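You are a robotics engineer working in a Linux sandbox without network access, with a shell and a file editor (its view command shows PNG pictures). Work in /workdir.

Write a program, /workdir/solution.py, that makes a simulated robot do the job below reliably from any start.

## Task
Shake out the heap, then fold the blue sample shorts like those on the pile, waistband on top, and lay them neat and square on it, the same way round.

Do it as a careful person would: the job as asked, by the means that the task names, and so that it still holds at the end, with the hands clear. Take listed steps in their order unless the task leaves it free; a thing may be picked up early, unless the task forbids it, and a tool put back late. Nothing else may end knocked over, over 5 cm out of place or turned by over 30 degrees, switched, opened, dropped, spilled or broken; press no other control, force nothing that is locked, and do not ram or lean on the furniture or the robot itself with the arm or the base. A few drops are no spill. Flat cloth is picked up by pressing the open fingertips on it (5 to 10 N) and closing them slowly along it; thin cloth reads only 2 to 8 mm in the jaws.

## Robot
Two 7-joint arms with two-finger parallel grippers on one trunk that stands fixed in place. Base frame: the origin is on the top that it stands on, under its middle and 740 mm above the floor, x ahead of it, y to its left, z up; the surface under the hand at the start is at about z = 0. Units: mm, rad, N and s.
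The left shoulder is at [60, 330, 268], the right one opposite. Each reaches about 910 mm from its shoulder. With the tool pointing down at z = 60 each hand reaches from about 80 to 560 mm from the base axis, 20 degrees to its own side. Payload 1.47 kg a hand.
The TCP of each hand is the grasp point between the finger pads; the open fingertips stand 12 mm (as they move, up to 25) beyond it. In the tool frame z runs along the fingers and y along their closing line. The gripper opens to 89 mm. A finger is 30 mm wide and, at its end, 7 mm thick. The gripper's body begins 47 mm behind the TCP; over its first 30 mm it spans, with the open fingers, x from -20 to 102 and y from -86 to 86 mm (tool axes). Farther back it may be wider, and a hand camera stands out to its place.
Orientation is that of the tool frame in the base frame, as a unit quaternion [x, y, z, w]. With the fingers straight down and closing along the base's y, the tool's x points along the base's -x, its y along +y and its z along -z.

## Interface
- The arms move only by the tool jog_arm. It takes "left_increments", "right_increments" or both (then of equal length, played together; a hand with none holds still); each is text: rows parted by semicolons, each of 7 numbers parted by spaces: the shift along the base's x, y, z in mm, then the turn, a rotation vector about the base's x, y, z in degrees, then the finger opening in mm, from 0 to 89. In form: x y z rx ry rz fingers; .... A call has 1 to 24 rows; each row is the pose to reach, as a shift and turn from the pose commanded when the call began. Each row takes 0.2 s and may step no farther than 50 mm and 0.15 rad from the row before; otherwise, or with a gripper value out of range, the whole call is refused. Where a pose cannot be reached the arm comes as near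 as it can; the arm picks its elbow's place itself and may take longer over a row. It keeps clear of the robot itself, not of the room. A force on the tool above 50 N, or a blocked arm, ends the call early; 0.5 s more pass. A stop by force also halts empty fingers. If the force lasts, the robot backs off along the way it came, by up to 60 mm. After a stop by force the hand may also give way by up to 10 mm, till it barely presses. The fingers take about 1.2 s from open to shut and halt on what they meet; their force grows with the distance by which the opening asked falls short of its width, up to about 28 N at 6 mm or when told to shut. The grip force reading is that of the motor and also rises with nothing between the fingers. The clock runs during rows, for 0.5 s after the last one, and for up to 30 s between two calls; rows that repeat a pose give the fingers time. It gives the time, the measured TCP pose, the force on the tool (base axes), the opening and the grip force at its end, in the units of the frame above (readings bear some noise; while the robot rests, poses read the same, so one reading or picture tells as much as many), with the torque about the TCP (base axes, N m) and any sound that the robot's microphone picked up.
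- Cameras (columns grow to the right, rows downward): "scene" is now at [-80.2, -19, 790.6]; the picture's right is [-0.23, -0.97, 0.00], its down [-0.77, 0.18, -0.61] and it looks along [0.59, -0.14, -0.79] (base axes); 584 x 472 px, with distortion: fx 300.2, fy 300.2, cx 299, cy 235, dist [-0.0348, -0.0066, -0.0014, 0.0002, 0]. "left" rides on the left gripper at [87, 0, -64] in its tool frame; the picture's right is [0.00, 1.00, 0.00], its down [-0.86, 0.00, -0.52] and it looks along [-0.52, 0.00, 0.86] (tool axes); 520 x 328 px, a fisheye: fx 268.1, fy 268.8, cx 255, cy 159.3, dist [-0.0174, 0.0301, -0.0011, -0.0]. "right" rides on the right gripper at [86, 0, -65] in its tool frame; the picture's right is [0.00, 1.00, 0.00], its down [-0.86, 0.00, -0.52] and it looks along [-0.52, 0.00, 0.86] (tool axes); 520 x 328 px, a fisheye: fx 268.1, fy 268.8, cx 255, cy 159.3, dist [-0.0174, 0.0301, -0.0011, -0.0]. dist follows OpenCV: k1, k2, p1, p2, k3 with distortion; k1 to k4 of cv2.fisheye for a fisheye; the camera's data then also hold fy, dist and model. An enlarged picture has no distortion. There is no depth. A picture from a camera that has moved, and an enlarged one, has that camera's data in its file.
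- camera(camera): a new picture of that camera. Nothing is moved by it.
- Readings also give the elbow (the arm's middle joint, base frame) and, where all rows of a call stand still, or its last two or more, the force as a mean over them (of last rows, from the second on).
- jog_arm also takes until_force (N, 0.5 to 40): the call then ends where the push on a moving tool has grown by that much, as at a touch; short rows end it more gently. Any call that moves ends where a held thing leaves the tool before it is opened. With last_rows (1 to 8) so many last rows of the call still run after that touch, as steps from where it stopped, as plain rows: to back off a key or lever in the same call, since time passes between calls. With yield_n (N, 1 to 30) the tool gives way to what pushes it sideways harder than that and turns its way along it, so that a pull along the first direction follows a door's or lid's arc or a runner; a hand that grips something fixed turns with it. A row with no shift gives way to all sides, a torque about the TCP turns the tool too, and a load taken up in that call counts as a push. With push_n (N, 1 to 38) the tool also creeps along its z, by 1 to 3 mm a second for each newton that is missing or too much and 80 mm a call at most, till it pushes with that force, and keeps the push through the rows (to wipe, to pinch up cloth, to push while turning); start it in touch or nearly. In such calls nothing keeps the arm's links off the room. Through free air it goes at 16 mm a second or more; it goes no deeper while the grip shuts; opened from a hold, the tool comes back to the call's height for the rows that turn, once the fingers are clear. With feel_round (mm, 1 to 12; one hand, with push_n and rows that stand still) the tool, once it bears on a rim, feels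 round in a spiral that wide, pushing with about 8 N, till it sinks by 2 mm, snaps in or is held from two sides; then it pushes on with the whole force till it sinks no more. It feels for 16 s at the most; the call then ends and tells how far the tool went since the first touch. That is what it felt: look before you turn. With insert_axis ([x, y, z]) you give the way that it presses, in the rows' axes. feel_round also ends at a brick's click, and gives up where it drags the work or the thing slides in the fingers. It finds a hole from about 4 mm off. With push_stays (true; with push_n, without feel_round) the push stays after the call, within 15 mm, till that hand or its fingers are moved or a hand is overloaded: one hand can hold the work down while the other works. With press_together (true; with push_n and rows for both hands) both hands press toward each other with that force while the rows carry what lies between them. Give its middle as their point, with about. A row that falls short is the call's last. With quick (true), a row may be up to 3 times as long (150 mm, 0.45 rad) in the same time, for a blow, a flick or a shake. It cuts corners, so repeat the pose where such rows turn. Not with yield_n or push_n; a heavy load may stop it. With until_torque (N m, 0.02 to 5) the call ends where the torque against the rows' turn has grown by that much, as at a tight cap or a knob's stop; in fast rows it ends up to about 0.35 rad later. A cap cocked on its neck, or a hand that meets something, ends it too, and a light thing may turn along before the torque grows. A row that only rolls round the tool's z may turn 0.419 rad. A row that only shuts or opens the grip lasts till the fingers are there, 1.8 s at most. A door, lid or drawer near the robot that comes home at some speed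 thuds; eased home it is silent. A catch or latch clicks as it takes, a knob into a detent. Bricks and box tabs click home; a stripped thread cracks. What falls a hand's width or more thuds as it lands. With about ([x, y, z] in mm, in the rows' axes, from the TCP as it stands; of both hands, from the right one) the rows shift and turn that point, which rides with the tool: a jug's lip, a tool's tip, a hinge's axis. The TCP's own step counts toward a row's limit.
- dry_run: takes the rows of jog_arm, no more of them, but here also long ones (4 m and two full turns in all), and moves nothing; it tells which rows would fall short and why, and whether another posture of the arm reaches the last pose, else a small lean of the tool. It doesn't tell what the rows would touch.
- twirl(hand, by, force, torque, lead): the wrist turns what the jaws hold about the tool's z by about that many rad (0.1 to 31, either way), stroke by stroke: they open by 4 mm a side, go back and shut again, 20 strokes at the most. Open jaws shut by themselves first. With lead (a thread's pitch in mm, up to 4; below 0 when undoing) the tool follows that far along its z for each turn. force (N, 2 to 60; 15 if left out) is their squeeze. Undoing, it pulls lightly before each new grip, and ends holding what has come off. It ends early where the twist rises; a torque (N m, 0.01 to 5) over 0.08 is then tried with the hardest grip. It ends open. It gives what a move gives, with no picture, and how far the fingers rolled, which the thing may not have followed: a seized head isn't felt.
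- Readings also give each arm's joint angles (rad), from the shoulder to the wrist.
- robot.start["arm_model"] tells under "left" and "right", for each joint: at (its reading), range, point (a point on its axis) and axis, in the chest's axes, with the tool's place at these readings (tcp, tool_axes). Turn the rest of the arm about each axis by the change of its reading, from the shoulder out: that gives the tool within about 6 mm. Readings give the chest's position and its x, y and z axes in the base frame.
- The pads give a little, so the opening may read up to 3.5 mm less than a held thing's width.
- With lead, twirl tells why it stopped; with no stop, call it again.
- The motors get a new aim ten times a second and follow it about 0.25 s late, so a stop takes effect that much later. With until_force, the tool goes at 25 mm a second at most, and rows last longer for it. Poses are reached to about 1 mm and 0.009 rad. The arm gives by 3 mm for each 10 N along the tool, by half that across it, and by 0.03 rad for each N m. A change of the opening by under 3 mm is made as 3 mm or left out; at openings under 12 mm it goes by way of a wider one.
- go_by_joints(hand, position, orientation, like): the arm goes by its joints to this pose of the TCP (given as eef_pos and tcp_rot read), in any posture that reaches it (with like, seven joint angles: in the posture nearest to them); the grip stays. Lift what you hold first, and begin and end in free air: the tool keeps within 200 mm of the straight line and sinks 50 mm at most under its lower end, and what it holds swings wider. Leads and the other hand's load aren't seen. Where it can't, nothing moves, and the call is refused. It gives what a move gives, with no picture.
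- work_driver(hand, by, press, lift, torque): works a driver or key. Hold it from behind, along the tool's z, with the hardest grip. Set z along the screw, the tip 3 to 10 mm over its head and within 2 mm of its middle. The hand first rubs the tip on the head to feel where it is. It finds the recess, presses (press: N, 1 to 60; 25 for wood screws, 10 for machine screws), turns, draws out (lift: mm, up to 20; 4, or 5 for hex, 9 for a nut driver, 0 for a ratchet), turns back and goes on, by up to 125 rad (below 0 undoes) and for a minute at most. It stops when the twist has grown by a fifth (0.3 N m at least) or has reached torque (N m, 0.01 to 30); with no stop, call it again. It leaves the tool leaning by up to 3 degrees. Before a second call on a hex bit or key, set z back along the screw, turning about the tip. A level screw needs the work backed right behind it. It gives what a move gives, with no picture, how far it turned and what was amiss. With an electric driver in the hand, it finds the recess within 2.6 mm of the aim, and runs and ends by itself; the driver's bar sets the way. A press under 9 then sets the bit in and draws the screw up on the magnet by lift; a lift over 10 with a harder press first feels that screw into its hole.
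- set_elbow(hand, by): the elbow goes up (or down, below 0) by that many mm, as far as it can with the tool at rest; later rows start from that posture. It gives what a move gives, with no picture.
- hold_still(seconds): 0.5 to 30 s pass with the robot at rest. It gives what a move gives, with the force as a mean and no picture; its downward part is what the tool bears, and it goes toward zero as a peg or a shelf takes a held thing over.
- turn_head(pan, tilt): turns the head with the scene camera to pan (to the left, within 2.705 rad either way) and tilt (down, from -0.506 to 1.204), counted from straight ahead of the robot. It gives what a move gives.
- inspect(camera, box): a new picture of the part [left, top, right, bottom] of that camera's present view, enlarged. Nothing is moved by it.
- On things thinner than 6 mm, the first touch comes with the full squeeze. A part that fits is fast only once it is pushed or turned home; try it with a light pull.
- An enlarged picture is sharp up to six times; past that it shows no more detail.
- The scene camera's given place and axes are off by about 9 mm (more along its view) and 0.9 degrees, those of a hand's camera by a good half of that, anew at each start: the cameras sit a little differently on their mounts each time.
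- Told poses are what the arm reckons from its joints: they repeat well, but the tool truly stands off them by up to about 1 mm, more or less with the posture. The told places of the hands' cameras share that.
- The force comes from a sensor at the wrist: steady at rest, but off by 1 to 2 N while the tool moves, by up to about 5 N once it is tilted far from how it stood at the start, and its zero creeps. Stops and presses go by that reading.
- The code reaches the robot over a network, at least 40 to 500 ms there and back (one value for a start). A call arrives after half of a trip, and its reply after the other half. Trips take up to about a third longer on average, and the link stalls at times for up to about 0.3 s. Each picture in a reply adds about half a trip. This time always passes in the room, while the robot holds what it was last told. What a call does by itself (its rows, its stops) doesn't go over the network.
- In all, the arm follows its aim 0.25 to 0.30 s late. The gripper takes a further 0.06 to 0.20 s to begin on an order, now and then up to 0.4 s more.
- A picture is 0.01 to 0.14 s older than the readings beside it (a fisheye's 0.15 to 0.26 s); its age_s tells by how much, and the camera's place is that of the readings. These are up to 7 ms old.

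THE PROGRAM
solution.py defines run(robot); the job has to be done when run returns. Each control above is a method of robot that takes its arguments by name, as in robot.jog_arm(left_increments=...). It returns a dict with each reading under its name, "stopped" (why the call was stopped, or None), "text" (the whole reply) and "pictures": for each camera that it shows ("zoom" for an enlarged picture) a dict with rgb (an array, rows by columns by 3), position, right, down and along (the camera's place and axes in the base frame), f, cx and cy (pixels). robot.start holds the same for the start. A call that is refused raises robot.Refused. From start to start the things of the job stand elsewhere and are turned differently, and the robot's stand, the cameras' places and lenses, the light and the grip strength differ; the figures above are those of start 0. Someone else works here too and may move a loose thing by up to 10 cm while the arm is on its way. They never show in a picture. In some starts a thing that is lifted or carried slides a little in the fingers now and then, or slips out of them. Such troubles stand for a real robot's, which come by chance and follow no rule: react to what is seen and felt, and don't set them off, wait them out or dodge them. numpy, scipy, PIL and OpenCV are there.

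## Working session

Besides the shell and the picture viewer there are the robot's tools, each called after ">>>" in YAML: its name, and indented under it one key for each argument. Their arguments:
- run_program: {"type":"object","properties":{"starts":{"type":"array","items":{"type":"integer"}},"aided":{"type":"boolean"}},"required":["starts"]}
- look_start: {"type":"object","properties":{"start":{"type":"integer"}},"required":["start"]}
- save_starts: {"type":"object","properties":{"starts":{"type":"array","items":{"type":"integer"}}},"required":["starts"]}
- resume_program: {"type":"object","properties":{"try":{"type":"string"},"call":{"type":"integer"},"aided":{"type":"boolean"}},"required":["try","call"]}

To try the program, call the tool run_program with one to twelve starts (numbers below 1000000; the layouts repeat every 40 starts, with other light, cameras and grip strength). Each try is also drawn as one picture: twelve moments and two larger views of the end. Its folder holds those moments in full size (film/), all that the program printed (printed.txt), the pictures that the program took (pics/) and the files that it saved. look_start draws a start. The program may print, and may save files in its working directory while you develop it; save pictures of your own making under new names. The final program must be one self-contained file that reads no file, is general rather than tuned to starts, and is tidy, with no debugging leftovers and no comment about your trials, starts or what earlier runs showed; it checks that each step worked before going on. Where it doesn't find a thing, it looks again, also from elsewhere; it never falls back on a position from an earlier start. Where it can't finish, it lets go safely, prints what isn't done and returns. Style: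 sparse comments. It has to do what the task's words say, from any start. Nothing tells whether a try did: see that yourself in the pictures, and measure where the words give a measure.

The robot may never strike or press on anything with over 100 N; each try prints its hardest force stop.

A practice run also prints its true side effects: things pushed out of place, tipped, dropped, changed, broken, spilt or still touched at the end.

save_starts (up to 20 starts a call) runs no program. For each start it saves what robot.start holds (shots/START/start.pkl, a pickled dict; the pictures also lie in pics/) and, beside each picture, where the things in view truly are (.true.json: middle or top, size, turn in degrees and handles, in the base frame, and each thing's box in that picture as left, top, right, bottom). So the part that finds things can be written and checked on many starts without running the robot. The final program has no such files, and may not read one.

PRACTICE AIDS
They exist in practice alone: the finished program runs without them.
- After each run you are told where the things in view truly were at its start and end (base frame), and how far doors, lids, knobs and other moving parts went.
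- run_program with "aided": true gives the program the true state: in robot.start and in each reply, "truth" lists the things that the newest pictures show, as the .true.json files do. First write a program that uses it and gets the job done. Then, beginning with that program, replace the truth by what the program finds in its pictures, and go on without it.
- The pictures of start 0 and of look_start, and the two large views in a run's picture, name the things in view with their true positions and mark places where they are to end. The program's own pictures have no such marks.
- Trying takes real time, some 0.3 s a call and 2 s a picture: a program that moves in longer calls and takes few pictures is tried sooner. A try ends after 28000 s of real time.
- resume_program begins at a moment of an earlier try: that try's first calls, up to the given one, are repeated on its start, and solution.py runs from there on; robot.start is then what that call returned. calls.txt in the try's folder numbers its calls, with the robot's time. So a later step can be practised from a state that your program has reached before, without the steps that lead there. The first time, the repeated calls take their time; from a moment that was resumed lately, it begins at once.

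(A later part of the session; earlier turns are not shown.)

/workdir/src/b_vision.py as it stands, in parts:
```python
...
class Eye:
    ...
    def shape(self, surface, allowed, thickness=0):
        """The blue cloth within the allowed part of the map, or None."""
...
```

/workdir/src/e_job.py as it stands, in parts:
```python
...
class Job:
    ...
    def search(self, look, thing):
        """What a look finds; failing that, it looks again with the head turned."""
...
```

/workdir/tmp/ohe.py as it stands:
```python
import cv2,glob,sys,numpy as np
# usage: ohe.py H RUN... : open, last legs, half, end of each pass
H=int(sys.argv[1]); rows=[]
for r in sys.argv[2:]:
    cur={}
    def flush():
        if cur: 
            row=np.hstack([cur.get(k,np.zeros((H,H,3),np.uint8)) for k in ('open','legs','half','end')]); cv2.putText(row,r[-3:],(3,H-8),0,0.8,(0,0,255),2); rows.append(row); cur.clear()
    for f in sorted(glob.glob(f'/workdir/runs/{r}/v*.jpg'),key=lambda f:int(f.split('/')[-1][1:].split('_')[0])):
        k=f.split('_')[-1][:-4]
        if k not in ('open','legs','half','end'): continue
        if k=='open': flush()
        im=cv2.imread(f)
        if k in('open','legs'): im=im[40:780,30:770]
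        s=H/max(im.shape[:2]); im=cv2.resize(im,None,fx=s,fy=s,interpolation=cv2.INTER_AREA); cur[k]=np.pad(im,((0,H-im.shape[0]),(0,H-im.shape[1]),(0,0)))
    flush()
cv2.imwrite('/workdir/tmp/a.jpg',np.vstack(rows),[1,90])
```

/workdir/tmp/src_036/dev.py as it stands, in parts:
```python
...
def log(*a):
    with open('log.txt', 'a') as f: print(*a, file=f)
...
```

```bash
cd /workdir && python3 tmp/ohe.py 400 037_start139 037_start140 037_start141 037_start142 037_start143; cp tmp/a.jpg tmp/a1.jpg; grep -v "^   truth" runs/037_start134/log.txt | sed -n 14,80p | cut -c1-260
```

```text
l t37.1 [542. -92.  32.] err [ 1. -1. -1.] face -107 [ 0. -0.] F [-2.  0.  8.] w 6.5 g 11.1 q 0.5 0.8 0.3 1.4 -0.3 0.9 -1.0 el-664 132s
l t38.9 [543. -93.  31.] err [-0.  0. -0.] face -107 [ 0. -0.] F [-2.  1.  8.] w 5.2 g 27.8 q 0.5 0.8 0.3 1.4 -0.3 0.9 -1.0 el-663 152s
l t40.5 [542. -93. 220.] err [-1.  2. -5.] face -107 [0. 0.] F [-0. -0. -0.] w 4.9 g 27.6 q 0.5 0.6 0.4 1.2 -0.2 1.3 -1.0 el-651 176s
hang place [450. -50.   0.] 45.375
l t45.0 [450. -50. 750.] err [-0. -1. -0.] face 90 [ 43. -42.] F [-0.  0. -2.] w 4.0 g 27.8 q 0.4 -0.0 0.3 1.1 0.0 1.1 2.3 el-602 229s
l t47.7 [450. -51. 750.] err [0. 1. 0.] face 90 [ 43. -42.] F [-0.  0. -2.] w 4.0 g 27.4 q 0.4 -0.0 0.4 1.1 0.0 1.1 2.3 el-601 269s
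r t49.9 [ 580. -310.  380.] err [ 0.  0. -0.] face -90 [ 0. 70.] F [ 0. -0. -0.] w 88.7 g 0.1 q -0.4 0.3 -0.0 1.6 1.1 1.8 1.1 el-191 289s
HANG -- 238 297 288 239
r t51.9 [ 580. -235.  409.] err [-1.  0.  1.] face -90 [-0. 70.] F [-0. -0.  0.] w 88.7 g 0.1 q -0.3 0.2 0.0 1.6 1.1 1.7 1.2 el-193 311s
r t54.0 [ 580. -235.  512.] err [ 1.  0. -1.] face -90 [-0. 70.] F [-0. -0. -0.] w 88.7 g 0.0 q -0.3 0.2 0.0 1.4 1.2 1.8 1.4 el-194 332s
r t58.1 [ 410. -235.  515.] err [-0. -0.  0.] face -90 [-7. 68.] F [ 1. -0.  0.] w 88.7 g 0.1 q -0.4 -0.2 -0.0 1.9 1.1 2.0 1.4 el-129 373s
TIP left views 9 L 297 est-true H [-4. 35.  1.] off [ 71. -59.] second W [-12.  70.   9.] swing [1. 3. 1.]
r t63.3 [517. -64. 476.] err [0. 0. 0.] face -90 [-0. 70.] F [-0. -0. -0.] w 88.7 g 0.1 q -0.1 -0.1 0.2 1.8 1.3 1.4 1.4 el-166 409s
r t67.5 [517. -64. 476.] err [ 0. -0.  0.] face -90 [-0. 70.] F [-0. -0. -0.] w 4.0 g 28.0 q -0.1 -0.1 0.2 1.8 1.3 1.4 1.4 el-167 432s
CATCH 24 w 4.0 g 28.0
l t69.4 [450.  73. 520.] err [-1. -1.  2.] face 90 [ 5. -3.] F [-0. -1. -0.] w 4.0 g 27.9 q 0.3 0.1 0.3 1.1 -0.0 1.9 2.2 el-626 448s
r t69.4 [ 450. -173.  520.] err [ 0.  0. -0.] face -90 [0. 0.] F [-0.  2. -1.] w 4.0 g 27.0 q -0.0 0.0 0.4 1.1 -0.0 2.0 2.0 el-193 448s
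l t73.2 [449.  73. 522.] err [ 1.  0. -1.] face 90 [10. -6.] F [ 0. -1. -1.] w 4.0 g 27.9 q 0.4 -0.0 0.2 1.3 0.0 1.7 2.1 el-612 486s
r t73.2 [ 450. -173.  520.] err [-1.  0. -0.] face -90 [ 2. -1.] F [ 0.  2. -1.] w 4.0 g 27.7 q -0.0 -0.0 0.4 1.2 -0.0 1.9 2.0 el-185 486s
HANG -W 246 244 -28 32 236
BOTTOM 281 [np.int64(125), np.int64(150), np.int64(180), np.int64(205), np.int64(220)]
r t76.0 [450. -50. 750.] err [ 1.  0. -4.] face -90 [44. 31.] F [  0.   1. -10.] w 4.3 g 28.0 q 0.0 -0.2 0.5 1.1 0.2 1.3 2.1 el-152 515s
l t76.0 [450.  12. 497.] err [-1.  0.  8.] face 89 [  1. -70.] F [-1. -1. 10.] w 4.0 g 27.9 q 0.3 -0.3 -0.1 2.0 1.2 1.2 1.5 el-596 515s
l t78.3 [449.  12. 506.] err [-0.  0.  1.] face 89 [  1. -71.] F [-1. -0.  3.] w 49.7 g 0.0 q 0.3 -0.3 -0.1 2.0 1.2 1.2 1.5 el-595 539s
l t79.8 [480. 112. 477.] err [-3. -6.  2.] face 89 [ -1. -70.] F [-4. -8. 17.] w 88.4 g 0.0 q 0.2 -0.2 -0.2 2.0 1.2 1.5 1.4 el-610 555s
HANG -W 526 -17 19 266
l t82.2 [585. 140. 262.] err [-18.  -1.  33.] face 92 [ -0. -69.] F [ 0. -0.  1.] w 88.7 g 0.0 q 0.2 0.2 -0.3 1.9 1.3 1.5 1.0 el-682 586s
    ['stopped in row 5 (right hand): the held thing left the tool; the commanded pose is now the measured one']
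RETRY the cloth slipped out of the fingers
l t84.1 [567. 139. 295.] err [-0. -0.  0.] face 92 [ -0. -69.] F [-0.  0.  1.] w 49.7 g 0.1 q 0.2 0.2 -0.3 1.9 1.3 1.5 1.0 el-682 602s
r t84.1 [450. -50. 751.] err [ 0.  0. -0.] face -90 [44. 31.] F [-0.  1. -0.] w 49.1 g 0.0 q 0.0 -0.2 0.5 1.1 0.2 1.3 2.1 el-152 602s
l t87.2 [450. 420. 380.] err [ 0.  0. -2.] face 13 [-0.  0.] F [0. 0. 0.] w 88.7 g 0.0 q 0.1 -0.3 -0.3 1.9 -0.1 1.5 0.1 el-600 605s
r t87.2 [ 640. -440.  380.] err [-0. -0. -0.] face -11 [ 3. -1.] F [-1.  1. -0.] w 88.7 g 0.1 q -0.2 0.4 -0.0 1.1 0.0 1.6 -0.0 el-233 605s
STEP open_out after call 55 t 87.2
Traceback (most recent call last):
  File "solution.py", line 1599, in run
    job.work()
    ~~~~~~~~^^
  File "solution.py", line 1580, in work
    step, frame = step(self.lying(), frame)
                       ~~~~~~~~~~^^
  File "solution.py", line 1199, in lying
    return self.search(lambda: self.eye.shape(surface, self.room.view), 'the shorts')
           ~~~~~~~~~~~^^^^^^^^^^^^^^^^^^^^^^^^^^^^^^^^^^^^^^^^^^^^^^^^^^^^^^^^^^^^^^^
  File "solution.py", line 1168, in search
    raise Stuck(f'{thing} could not be found')
<run_path>.Stuck: the shorts could not be found

l t98.5 [450. 420. 378.] err [-0.  0.  1.] face 13 [-0.  0.] F [0. 0. 0.] w 49.7 g 0.0 q 0.1 -0.3 -0.3 1.9 -0.1 1.5 0.1 el-600 623s
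r t98.5 [ 640. -440.  380.] err [0. 0. 0.] face -11 [ 3. -1.] F [-0.  1.  0.] w 50.0 g 0.0 q -0.2 0.4 -0.0 1.1 0.0 1.6 -0.0 el-233 623s
l t99.9 [450. 420. 380.] err [-0.  0. -0.] face 13 [ 0. -0.] F [0. 0. 0.] w 88.7 g 0.1 q 0.1 -0.3 -0.3 1.9 -0.1 1.5 0.1 el-599 624s
r t99.9 [ 640. -440.  380.] err [1. 1. 0.] face -11 [ 3. -1.] F [-1.  0. -0.] w 88.7 g 0.0 q -0.2 0.4 -0.0 1.1 0.0 1.6 -0.0 el-234 624s
```

View /workdir/tmp/a1.jpg

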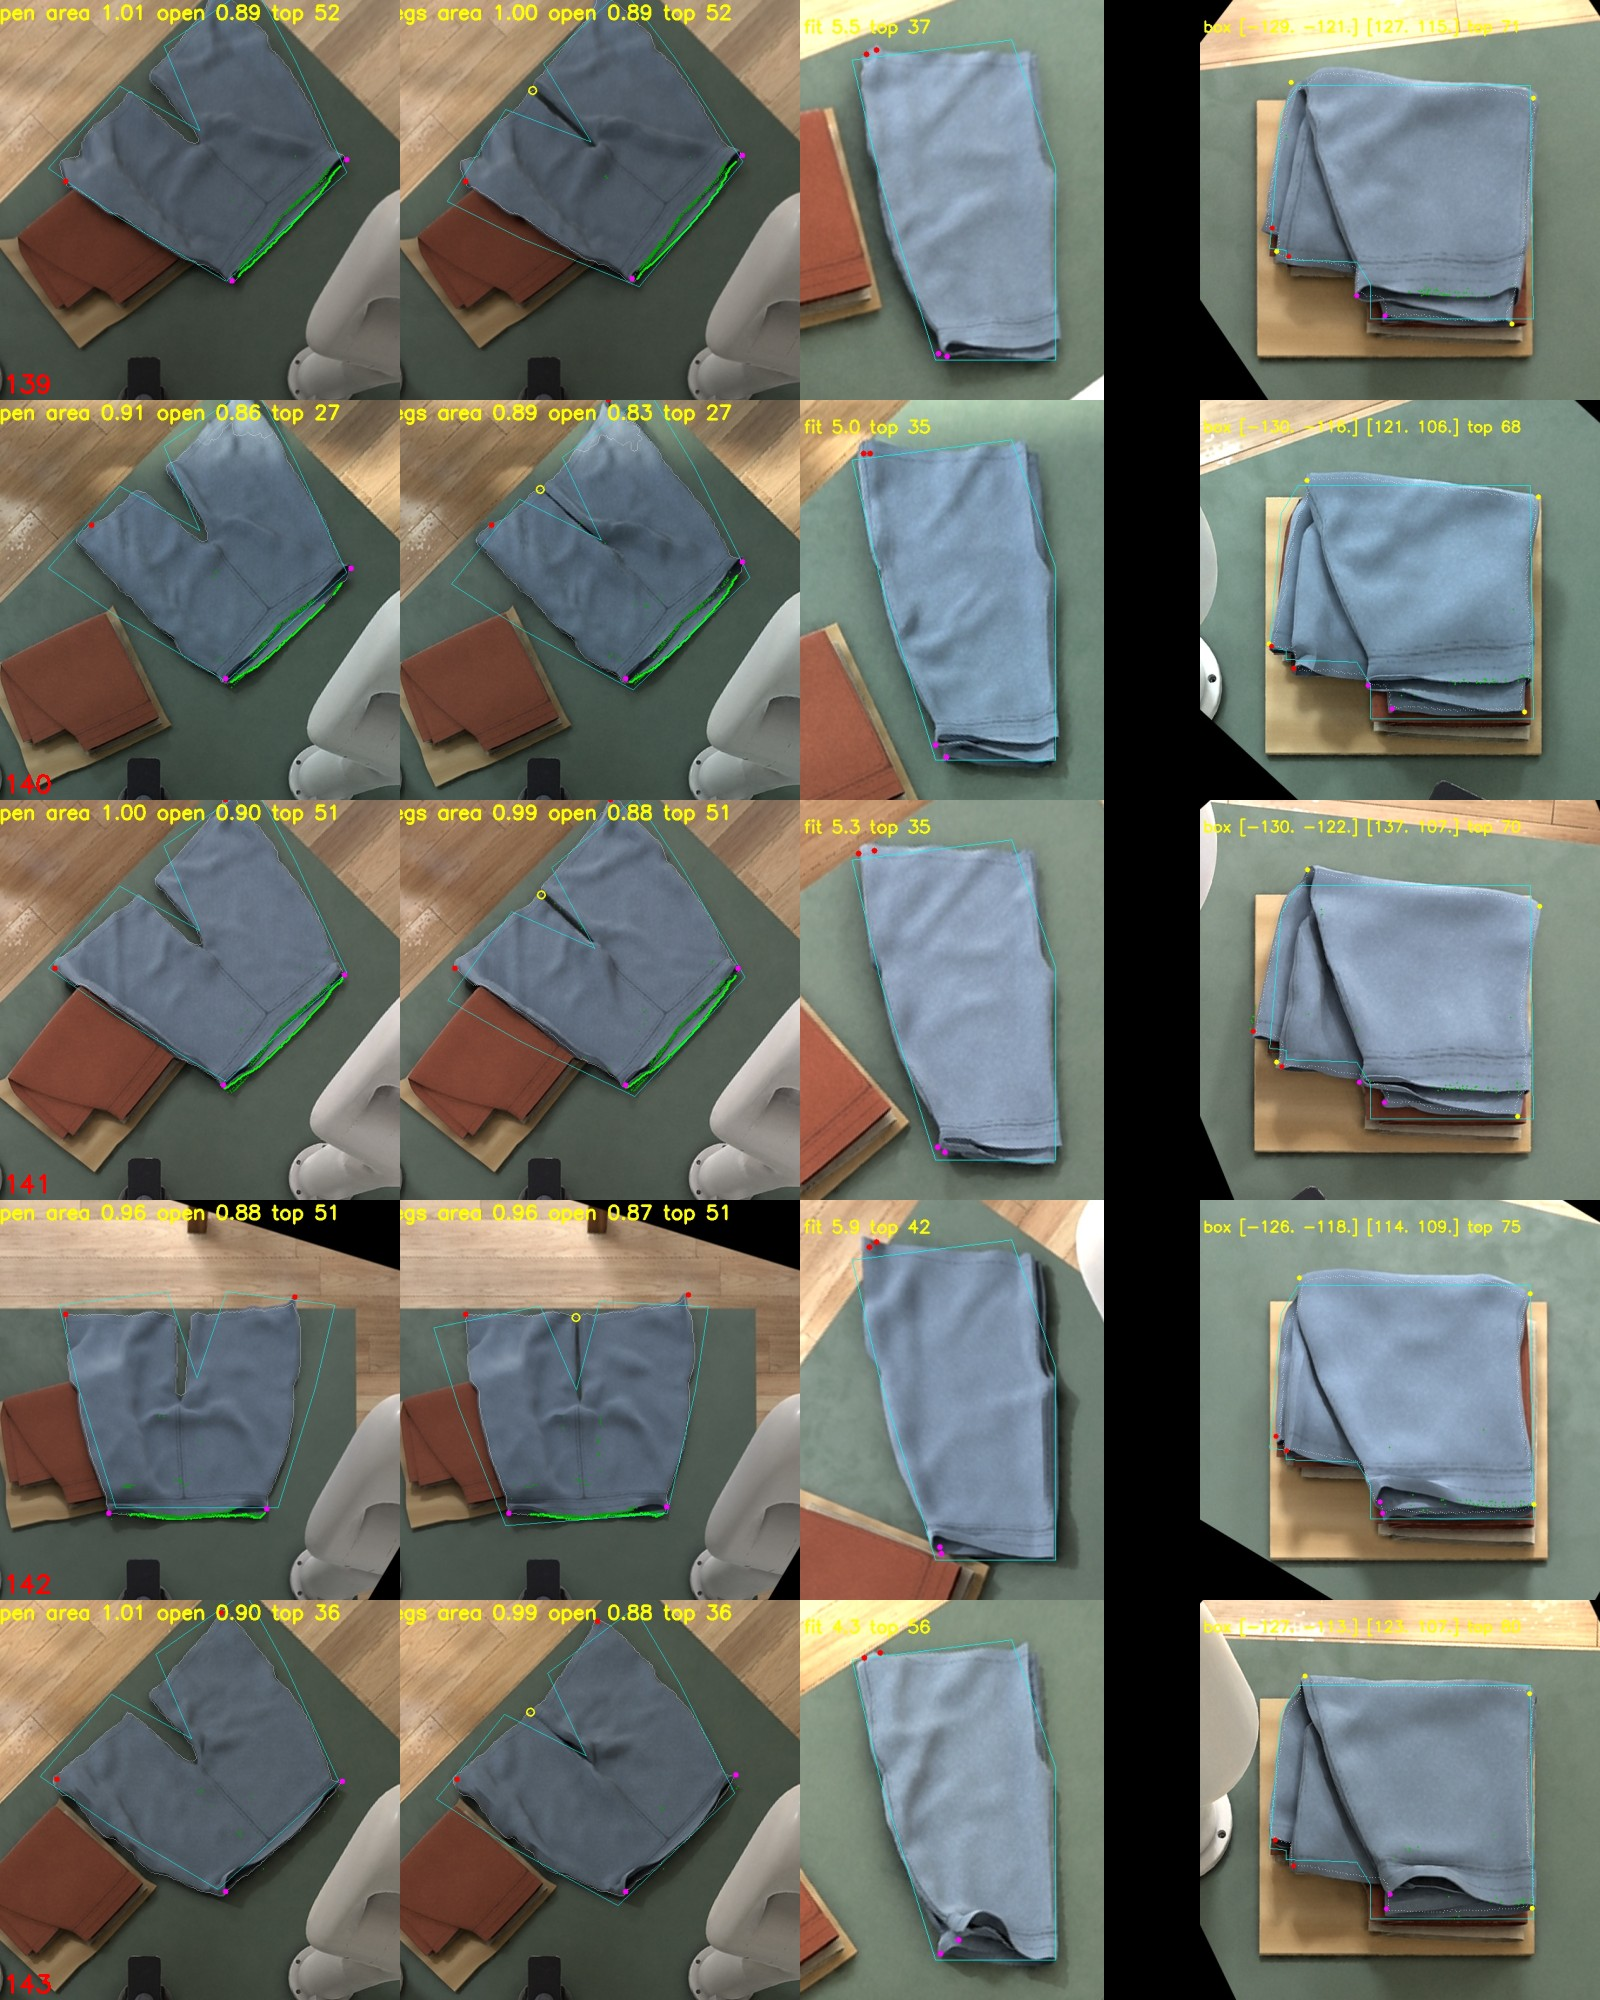

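```bash
cd /workdir && grep -v "^   truth" runs/037_start132/log.txt | sed -n 26,48p | cut -c1-200; ls runs/037_start134 runs/037_start132 | head -60; python3 - <<'E'
import cv2,glob,numpy as np
rows=[]
for r in ('037_start134','037_start132'):
    fs=sorted(glob.glob(f'runs/{r}/v*.jpg'))[:6]
    ims=[cv2.imread(f) for f in fs]
    ims=[cv2.resize(i,(int(i.shape[1]*400/i.shape[0]),400)) for i in ims[1:]]
    rows.append(np.hstack(ims))
w=max(r.shape[1] for r in rows)
cv2.imwrite('tmp/a.jpg',np.vstack([np.pad(r,((0,0),(0,w-r.shape[1]),(0,0))) for r in rows]))
E
```

```text
r t49.6 [510. -78. 469.] err [ 0. -0.  0.] face -90 [-0. 70.] F [ 0. -1. -0.] w 3.9 g 27.9 q -0.2 -0.1 0.3 1.9 1.3 1.5 1.4 el-162 356s
CATCH 24 w 3.9 g 27.9
l t51.4 [450.  77. 520.] err [-0. -0.  2.] face 90 [ 5. -4.] F [-0. -1.  0.] w 3.9 g 28.3 q 0.3 0.1 0.3 1.1 -0.0 1.8 2.2 el-624 371s
r t51.4 [ 450. -177.  520.] err [0. 0. 0.] face -90 [0. 0.] F [-0.  1. -1.] w 3.9 g 27.9 q -0.1 0.0 0.5 1.1 -0.0 2.0 1.9 el-191 371s
l t54.4 [450.  77. 522.] err [ 0. -0. -2.] face 90 [ 9. -6.] F [-0. -1. -1.] w 3.9 g 28.4 q 0.4 -0.0 0.2 1.3 0.0 1.7 2.1 el-613 396s
r t54.4 [ 450. -177.  520.] err [-1.  1. -0.] face -90 [ 2. -1.] F [-0.  0. -0.] w 3.9 g 28.2 q -0.1 -0.0 0.5 1.2 -0.0 1.9 1.9 el-184 396s
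HANG -W 252 227 -36 16 223
BOTTOM 288 [np.int64(110), np.int64(145), np.int64(180), np.int64(200), np.int64(205)]
r t56.4 [450. -50. 750.] err [ 1.  0. -3.] face -90 [44. 31.] F [ 0. -1. -9.] w 3.9 g 28.2 q -0.0 -0.2 0.5 1.1 0.2 1.3 2.1 el-152 418s
l t56.4 [450.  13. 491.] err [0. 2. 8.] face 89 [  0. -71.] F [-1. -0. 10.] w 3.9 g 27.5 q 0.4 -0.3 -0.1 2.0 1.2 1.2 1.5 el-598 418s
l t58.4 [450.  15. 499.] err [-0. -0.  4.] face 89 [  1. -71.] F [-1. -0.  6.] w 49.7 g 0.1 q 0.4 -0.3 -0.1 2.0 1.3 1.2 1.5 el-598 433s
l t59.7 [480. 113. 471.] err [-5. -8.  3.] face 88 [ -1. -70.] F [ -5. -10.  21.] w 88.4 g 0.0 q 0.3 -0.2 -0.2 2.0 1.2 1.5 1.4 el-611 443s
HANG -W 530 -23 5 260
l t61.3 [584. 141. 261.] err [-40.  -8.  72.] face 92 [ -1. -69.] F [-0. -0. -0.] w 88.4 g 0.1 q 0.2 0.1 -0.3 2.0 1.2 1.5 1.1 el-661 467s
    ['stopped in row 4 (right hand): the held thing left the tool; the commanded pose is now the measured one']
RETRY the cloth slipped out of the fingers
l t62.9 [545. 134. 333.] err [-0. -0.  0.] face 92 [ -0. -69.] F [-0. -0.  0.] w 49.7 g 0.0 q 0.2 0.1 -0.3 2.0 1.2 1.5 1.1 el-661 477s
r t62.9 [450. -51. 751.] err [-0.  0.  0.] face -90 [44. 32.] F [ 0. -1.  1.] w 49.7 g 0.2 q -0.0 -0.2 0.5 1.1 0.2 1.3 2.1 el-151 477s
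l t65.0 [450. 420. 380.] err [0. 0. 0.] face 13 [-0. -0.] F [-0. -0. -0.] w 88.4 g 0.1 q 0.1 -0.3 -0.3 1.9 -0.1 1.5 0.1 el-602 484s
r t65.0 [ 640. -440.  380.] err [-0. -1. -3.] face -11 [ 3. -0.] F [-0. -0.  0.] w 88.9 g 0.0 q -0.2 0.4 0.0 1.1 -0.0 1.6 0.0 el-231 484s
STEP open_out after call 54 t 65.0
take one 0.23
l t68.1 [596.  10.  70.] err [-1. -0. -1.] face -33 [0. 0.] F [-0. -0.  1.] w 43.9 g 0.1 q 0.5 0.7 0.0 1.5 -0.0 0.9 -0.0 el-663 492s
runs/037_start132:
calls.txt
film
film.png
job.pkl
log.txt
pics
printed.txt
solution.py
v01_lie.jpg
v01_lie.pkl
v02_hang.jpg
v03_tip.pkl
v04_at.jpg
v05_hang.jpg
v06_hang.jpg
v07_lie.jpg
v07_lie.pkl
v08_hang.jpg
v09_tip.pkl
v10_at.jpg
v11_hang.jpg
v12_hang.jpg
v13_tip.pkl
v14_at.jpg
v15_tip.pkl
v16_at.jpg
v17_hang.jpg
v18_lie.jpg
v18_lie.pkl
v19_hang.jpg
v20_open.jpg
v20_open.pkl
v21_legs.jpg
v21_legs.pkl
v22_legs.jpg
v22_legs.pkl
v23_half.jpg
v23_half.pkl
v24_end.jpg
v24_end.pkl
v25_pat.jpg
v25_pat.pkl
v26_pat.jpg
v26_pat.pkl

runs/037_start134:
calls.txt
film
film.png
job.pkl
log.txt
pics
printed.txt
solution.py
v01_lie.jpg
v01_lie.pkl
v02_hang.jpg
v03_tip.pkl
v04_at.jpg
```

View /workdir/tmp/a.jpg

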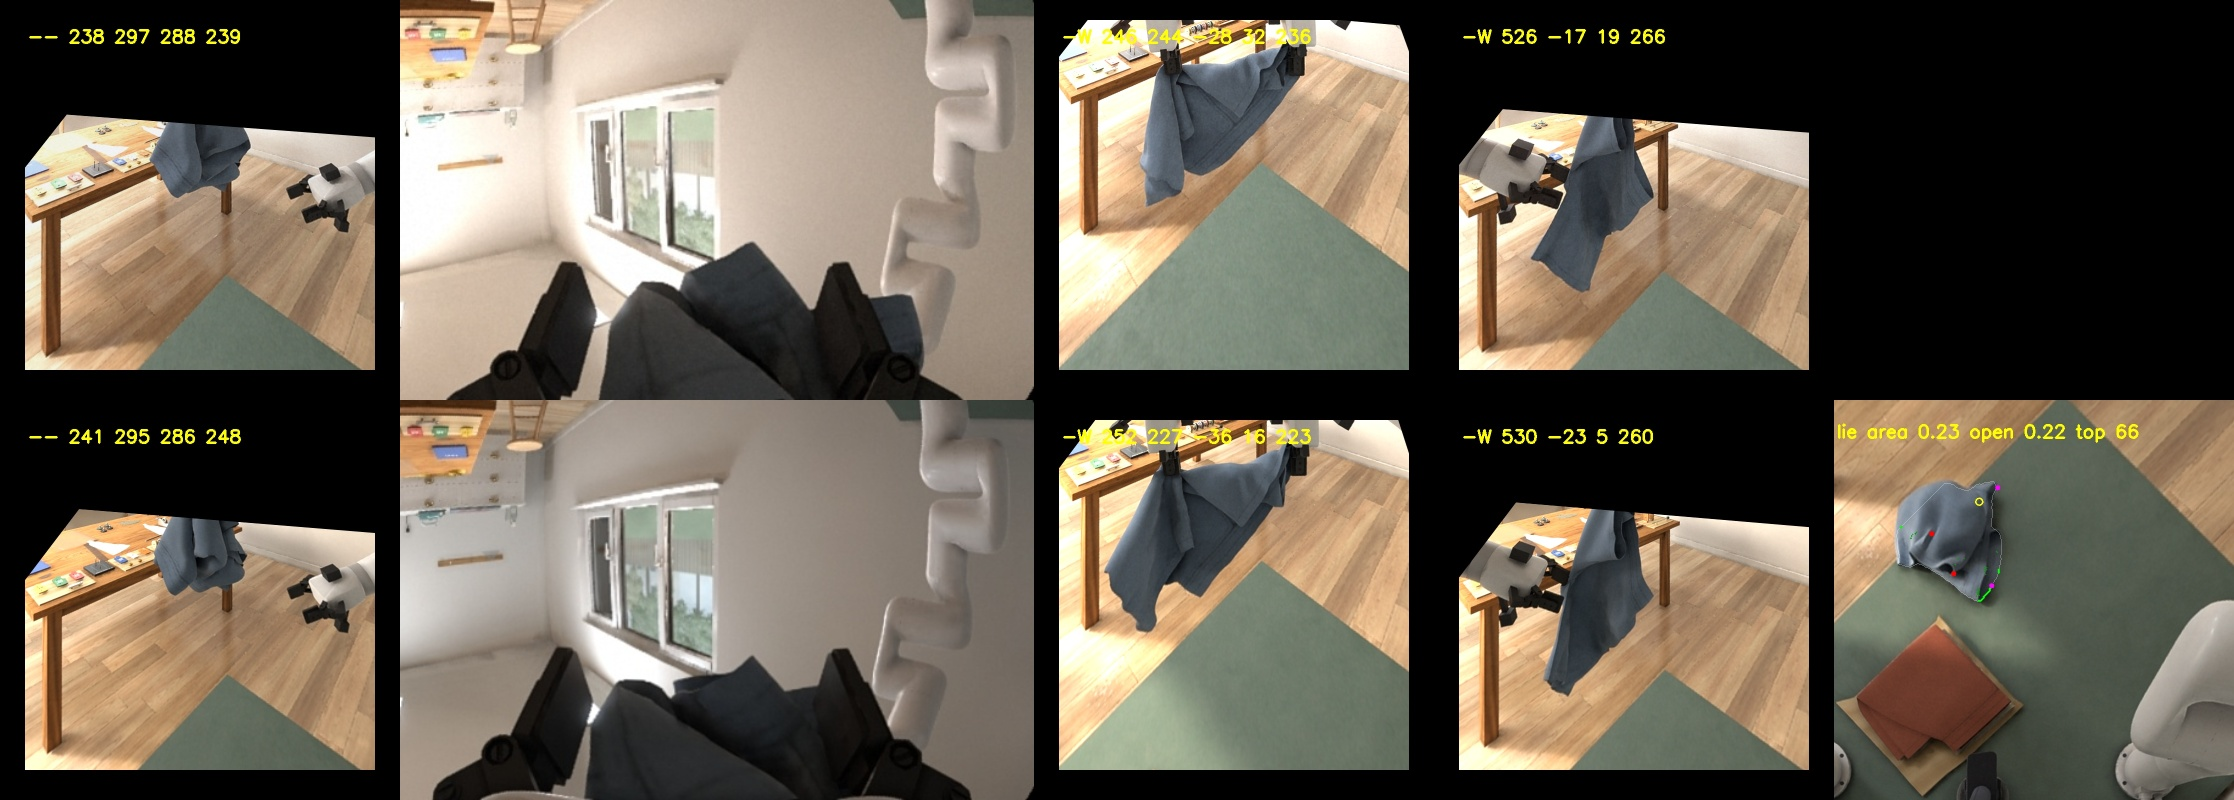

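```bash
cd /workdir && python3 - <<'E'
import glob,re
for d in sorted(glob.glob('runs/03[5-7]_start*')):
    L=[l.rstrip() for l in open(d+'/log.txt') if not l.startswith('   ')]
    for i,l in enumerate(L):
        if l.startswith('BOTTOM') and i+5<len(L) and ' 750.]' in L[i+1]:
            F=lambda s:(re.search(r'F \[(.*?)\]',s) or [0,'?'])[1].replace('.','')
            pre=[F(x) for x in L[i-5:i-1] if ' F [' in x]
            print(d[5:],L[i-1][5:7],l.split()[1],'| pre',pre[0],'/',pre[-1],'| rel',F(L[i+2]),'| open',F(L[i+3]),'| away',F(L[i+4]))
E
```

```text
036_start120 HH 457 | pre -0 -2 -1 /  0  1 -1 | rel  0 -0  6 | open -0 -0  0 | away -0  0 -0
036_start120 WH 519 | pre -1  0 -1 /  0  0 -1 | rel -1 -0 -1 | open -1 -0 -1 | away -1  0 -1
036_start120 WH 495 | pre -0  0 -0 /  0  0 -1 | rel -0 -0 -0 | open  0  0 -0 | away -0  0 -0
036_start121 -H 445 | pre -0 -2 -1 /  0  1 -1 | rel  0 -0  3 | open  0 -0 -2 | away  0 -0 -2
036_start122 H- 440 | pre -0 -0 -1 /  1  1 -2 | rel  0 -0 -1 | open 0 1 0 | away 0 0 0
036_start122 -H 415 | pre -0 -1 -1 /  0  1 -1 | rel  1 -1  2 | open  1 -0  0 | away  1 -0  0
036_start122 HH 525 | pre -0 -1 -1 /  0  0 -1 | rel  1  0 -1 | open  0  0 -0 | away  0  0 -0
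036_start123 -H 443 | pre  0 -2 -1 /  0  2 -1 | rel  0 -0  6 | open  0  0 -0 | away -0 -0  0
036_start124 -H 221 | pre -0 -0 -1 /  0  0 -0 | rel  0 -0 -0 | open -0 -0 -0 | away  0 -0  0
036_start125 HW 377 | pre -0 -1 -1 /  0  0 -1 | rel  2  2 -1 | open  2  2 -1 | away  2  2 -1
036_start126 H- 450 | pre  0 -0 -0 /  0  0 -1 | rel 1 1 0 | open  1  1 -0 | away  1  1 -0
036_start126 WH 461 | pre  0 -1 -1 /  0  0 -1 | rel  0 -0 -0 | open  0 -0 -1 | away -0 -1 -0
036_start127 -H 233 | pre  0 -0 -1 / 0 0 0 | rel 0 1 0 | open  0  0 -1 | away  0  0 -1
036_start127 HH 473 | pre  0 -0 -1 /  0  0 -1 | rel -0  0 -0 | open -0  0 -0 | away -0  0 -0
036_start128 -H 452 | pre  0 -1 -1 / -0  1 -1 | rel 1 0 6 | open 1 1 1 | away 0 1 0
036_start129 -H 300 | pre  0 -0 -1 /  0 -0 -0 | rel  0 -0  2 | open  0 -0 -0 | away  0 -0 -0
036_start130 HH 444 | pre  0 -1 -1 / -0  1 -1 | rel  1 -2  2 | open  1 -2 -2 | away  1 -2 -2
036_start131 -H 467 | pre  0 -2 -1 / -0  1 -1 | rel -1 -2  8 | open -1 -1 -1 | away -1 -1 -1
037_start132 -W 288 | pre -0 -1  0 / -0  0 -0 | rel -1 -0 10 | open -1 -0  6 | away  -5 -10  21
037_start132 WH 468 | pre  0 -1 -0 / -0  1 -0 | rel -0  0  0 | open -0  0  0 | away -0  0  0
037_start133 H- 455 | pre -0 -1 -1 /  0  1 -1 | rel  0 -0  3 | open  0 -1 -2 | away  0 -1 -1
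037_start134 -W 281 | pre -0 -1 -0 /  0  2 -1 | rel -1 -1 10 | open -1 -0  3 | away -4 -8 17
037_start135 -H 220 | pre  0 -1 -1 /  0  0 -0 | rel -1 -0  0 | open -1 -0 -1 | away -1 -1  0
037_start135 HH 481 | pre -0 -1 -1 /  0  0 -1 | rel  0  0 -1 | open  0  0 -0 | away  1  1 -0
037_start135 HH 473 | pre -0  1 -1 /  0  0 -1 | rel -1 -0 -0 | open -1 -0  0 | away -1 -0  0
037_start135 HH 472 | pre  0 -1 -1 /  0  0 -1 | rel  0  0 -0 | open  1  1 -0 | away  0  1 -0
037_start136 HW 365 | pre -0 -0 -0 /  0  0 -1 | rel 1 2 1 | open 1 2 2 | away 1 2 3
037_start136 HH 462 | pre  0 -0 -2 / -0  0 -1 | rel -0  0 -0 | open -0 -0 -0 | away -0 -0 -0
037_start136 HH 478 | pre  0 -0 -1 / -0  0 -1 | rel 1 2 3 | open 1 2 2 | away 1 2 2
037_start137 HH 451 | pre -0 -2 -1 /  0  2 -1 | rel  0 -2  9 | open -0 -1  0 | away -0 -1  0
037_start137 HH 485 | pre  0 -0 -1 /  0  0 -1 | rel -0  0 -0 | open -0  1  0 | away -0  1  0
037_start138 HW 367 | pre -1  0 -1 / -0  0 -1 | rel -0  0 -0 | open -0  0 -0 | away -0  0 -0
037_start138 HH 488 | pre -0 -0 -1 / -0  0 -1 | rel -1 -0 -0 | open -1  0  0 | away -1  0 -0
037_start138 HH 469 | pre -0  0 -1 / -0  0 -1 | rel -0 -0 -0 | open -0  0 -0 | away  0 -0 -1
037_start139 -H 440 | pre -0 -2 -1 /  0  1 -0 | rel 1 0 2 | open  0  1 -3 | away  0  2 -4
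037_start139 HH 486 | pre  0 -1 -1 /  0 -0 -1 | rel -0  1 -0 | open -0  1 -0 | away -1  1 -1
037_start140 -H 444 | pre  0 -2 -1 /  0  1 -1 | rel  0 -1  5 | open  1 -1  0 | away  1 -1  0
037_start141 -W 367 | pre -0 -3  0 / -0  2 -1 | rel -2 -1 16 | open -0  0  0 | away -0  0  0
037_start141 HW 439 | pre  0 -0 -2 /  0  0 -1 | rel  0 -0  0 | open  0 -0 -0 | away 0 0 0
037_start141 HH 476 | pre  1 -0 -1 /  0  0 -0 | rel 0 0 0 | open 0 0 0 | away 0 1 0
037_start142 -H 211 | pre  0 -0 -1 /  0  0 -0 | rel  0  0 -0 | open  0  0 -0 | away  0  0 -0
037_start142 HH 539 | pre  0 -1 -1 /  0  1 -1 | rel  0  2 -1 | open  0  2 -1 | away  0  2 -1
037_start142 HH 474 | pre  0 -1 -1 /  0  0 -1 | rel 0 0 0 | open 0 0 0 | away  0 -0  0
037_start142 HH 477 | pre  1 -1 -1 / -0  0 -1 | rel  0  2 -1 | open  0  2 -1 | away  0  2 -1
037_start142 HH 475 | pre  0 -1 -1 / -0  0 -1 | rel  0 -0  0 | open  0 -0  0 | away  0 -0  0
037_start143 H- 311 | pre  0  0 -1 /  0 -0 -1 | rel -1  2  0 | open -1  2 -0 | away -0  1 -0
```

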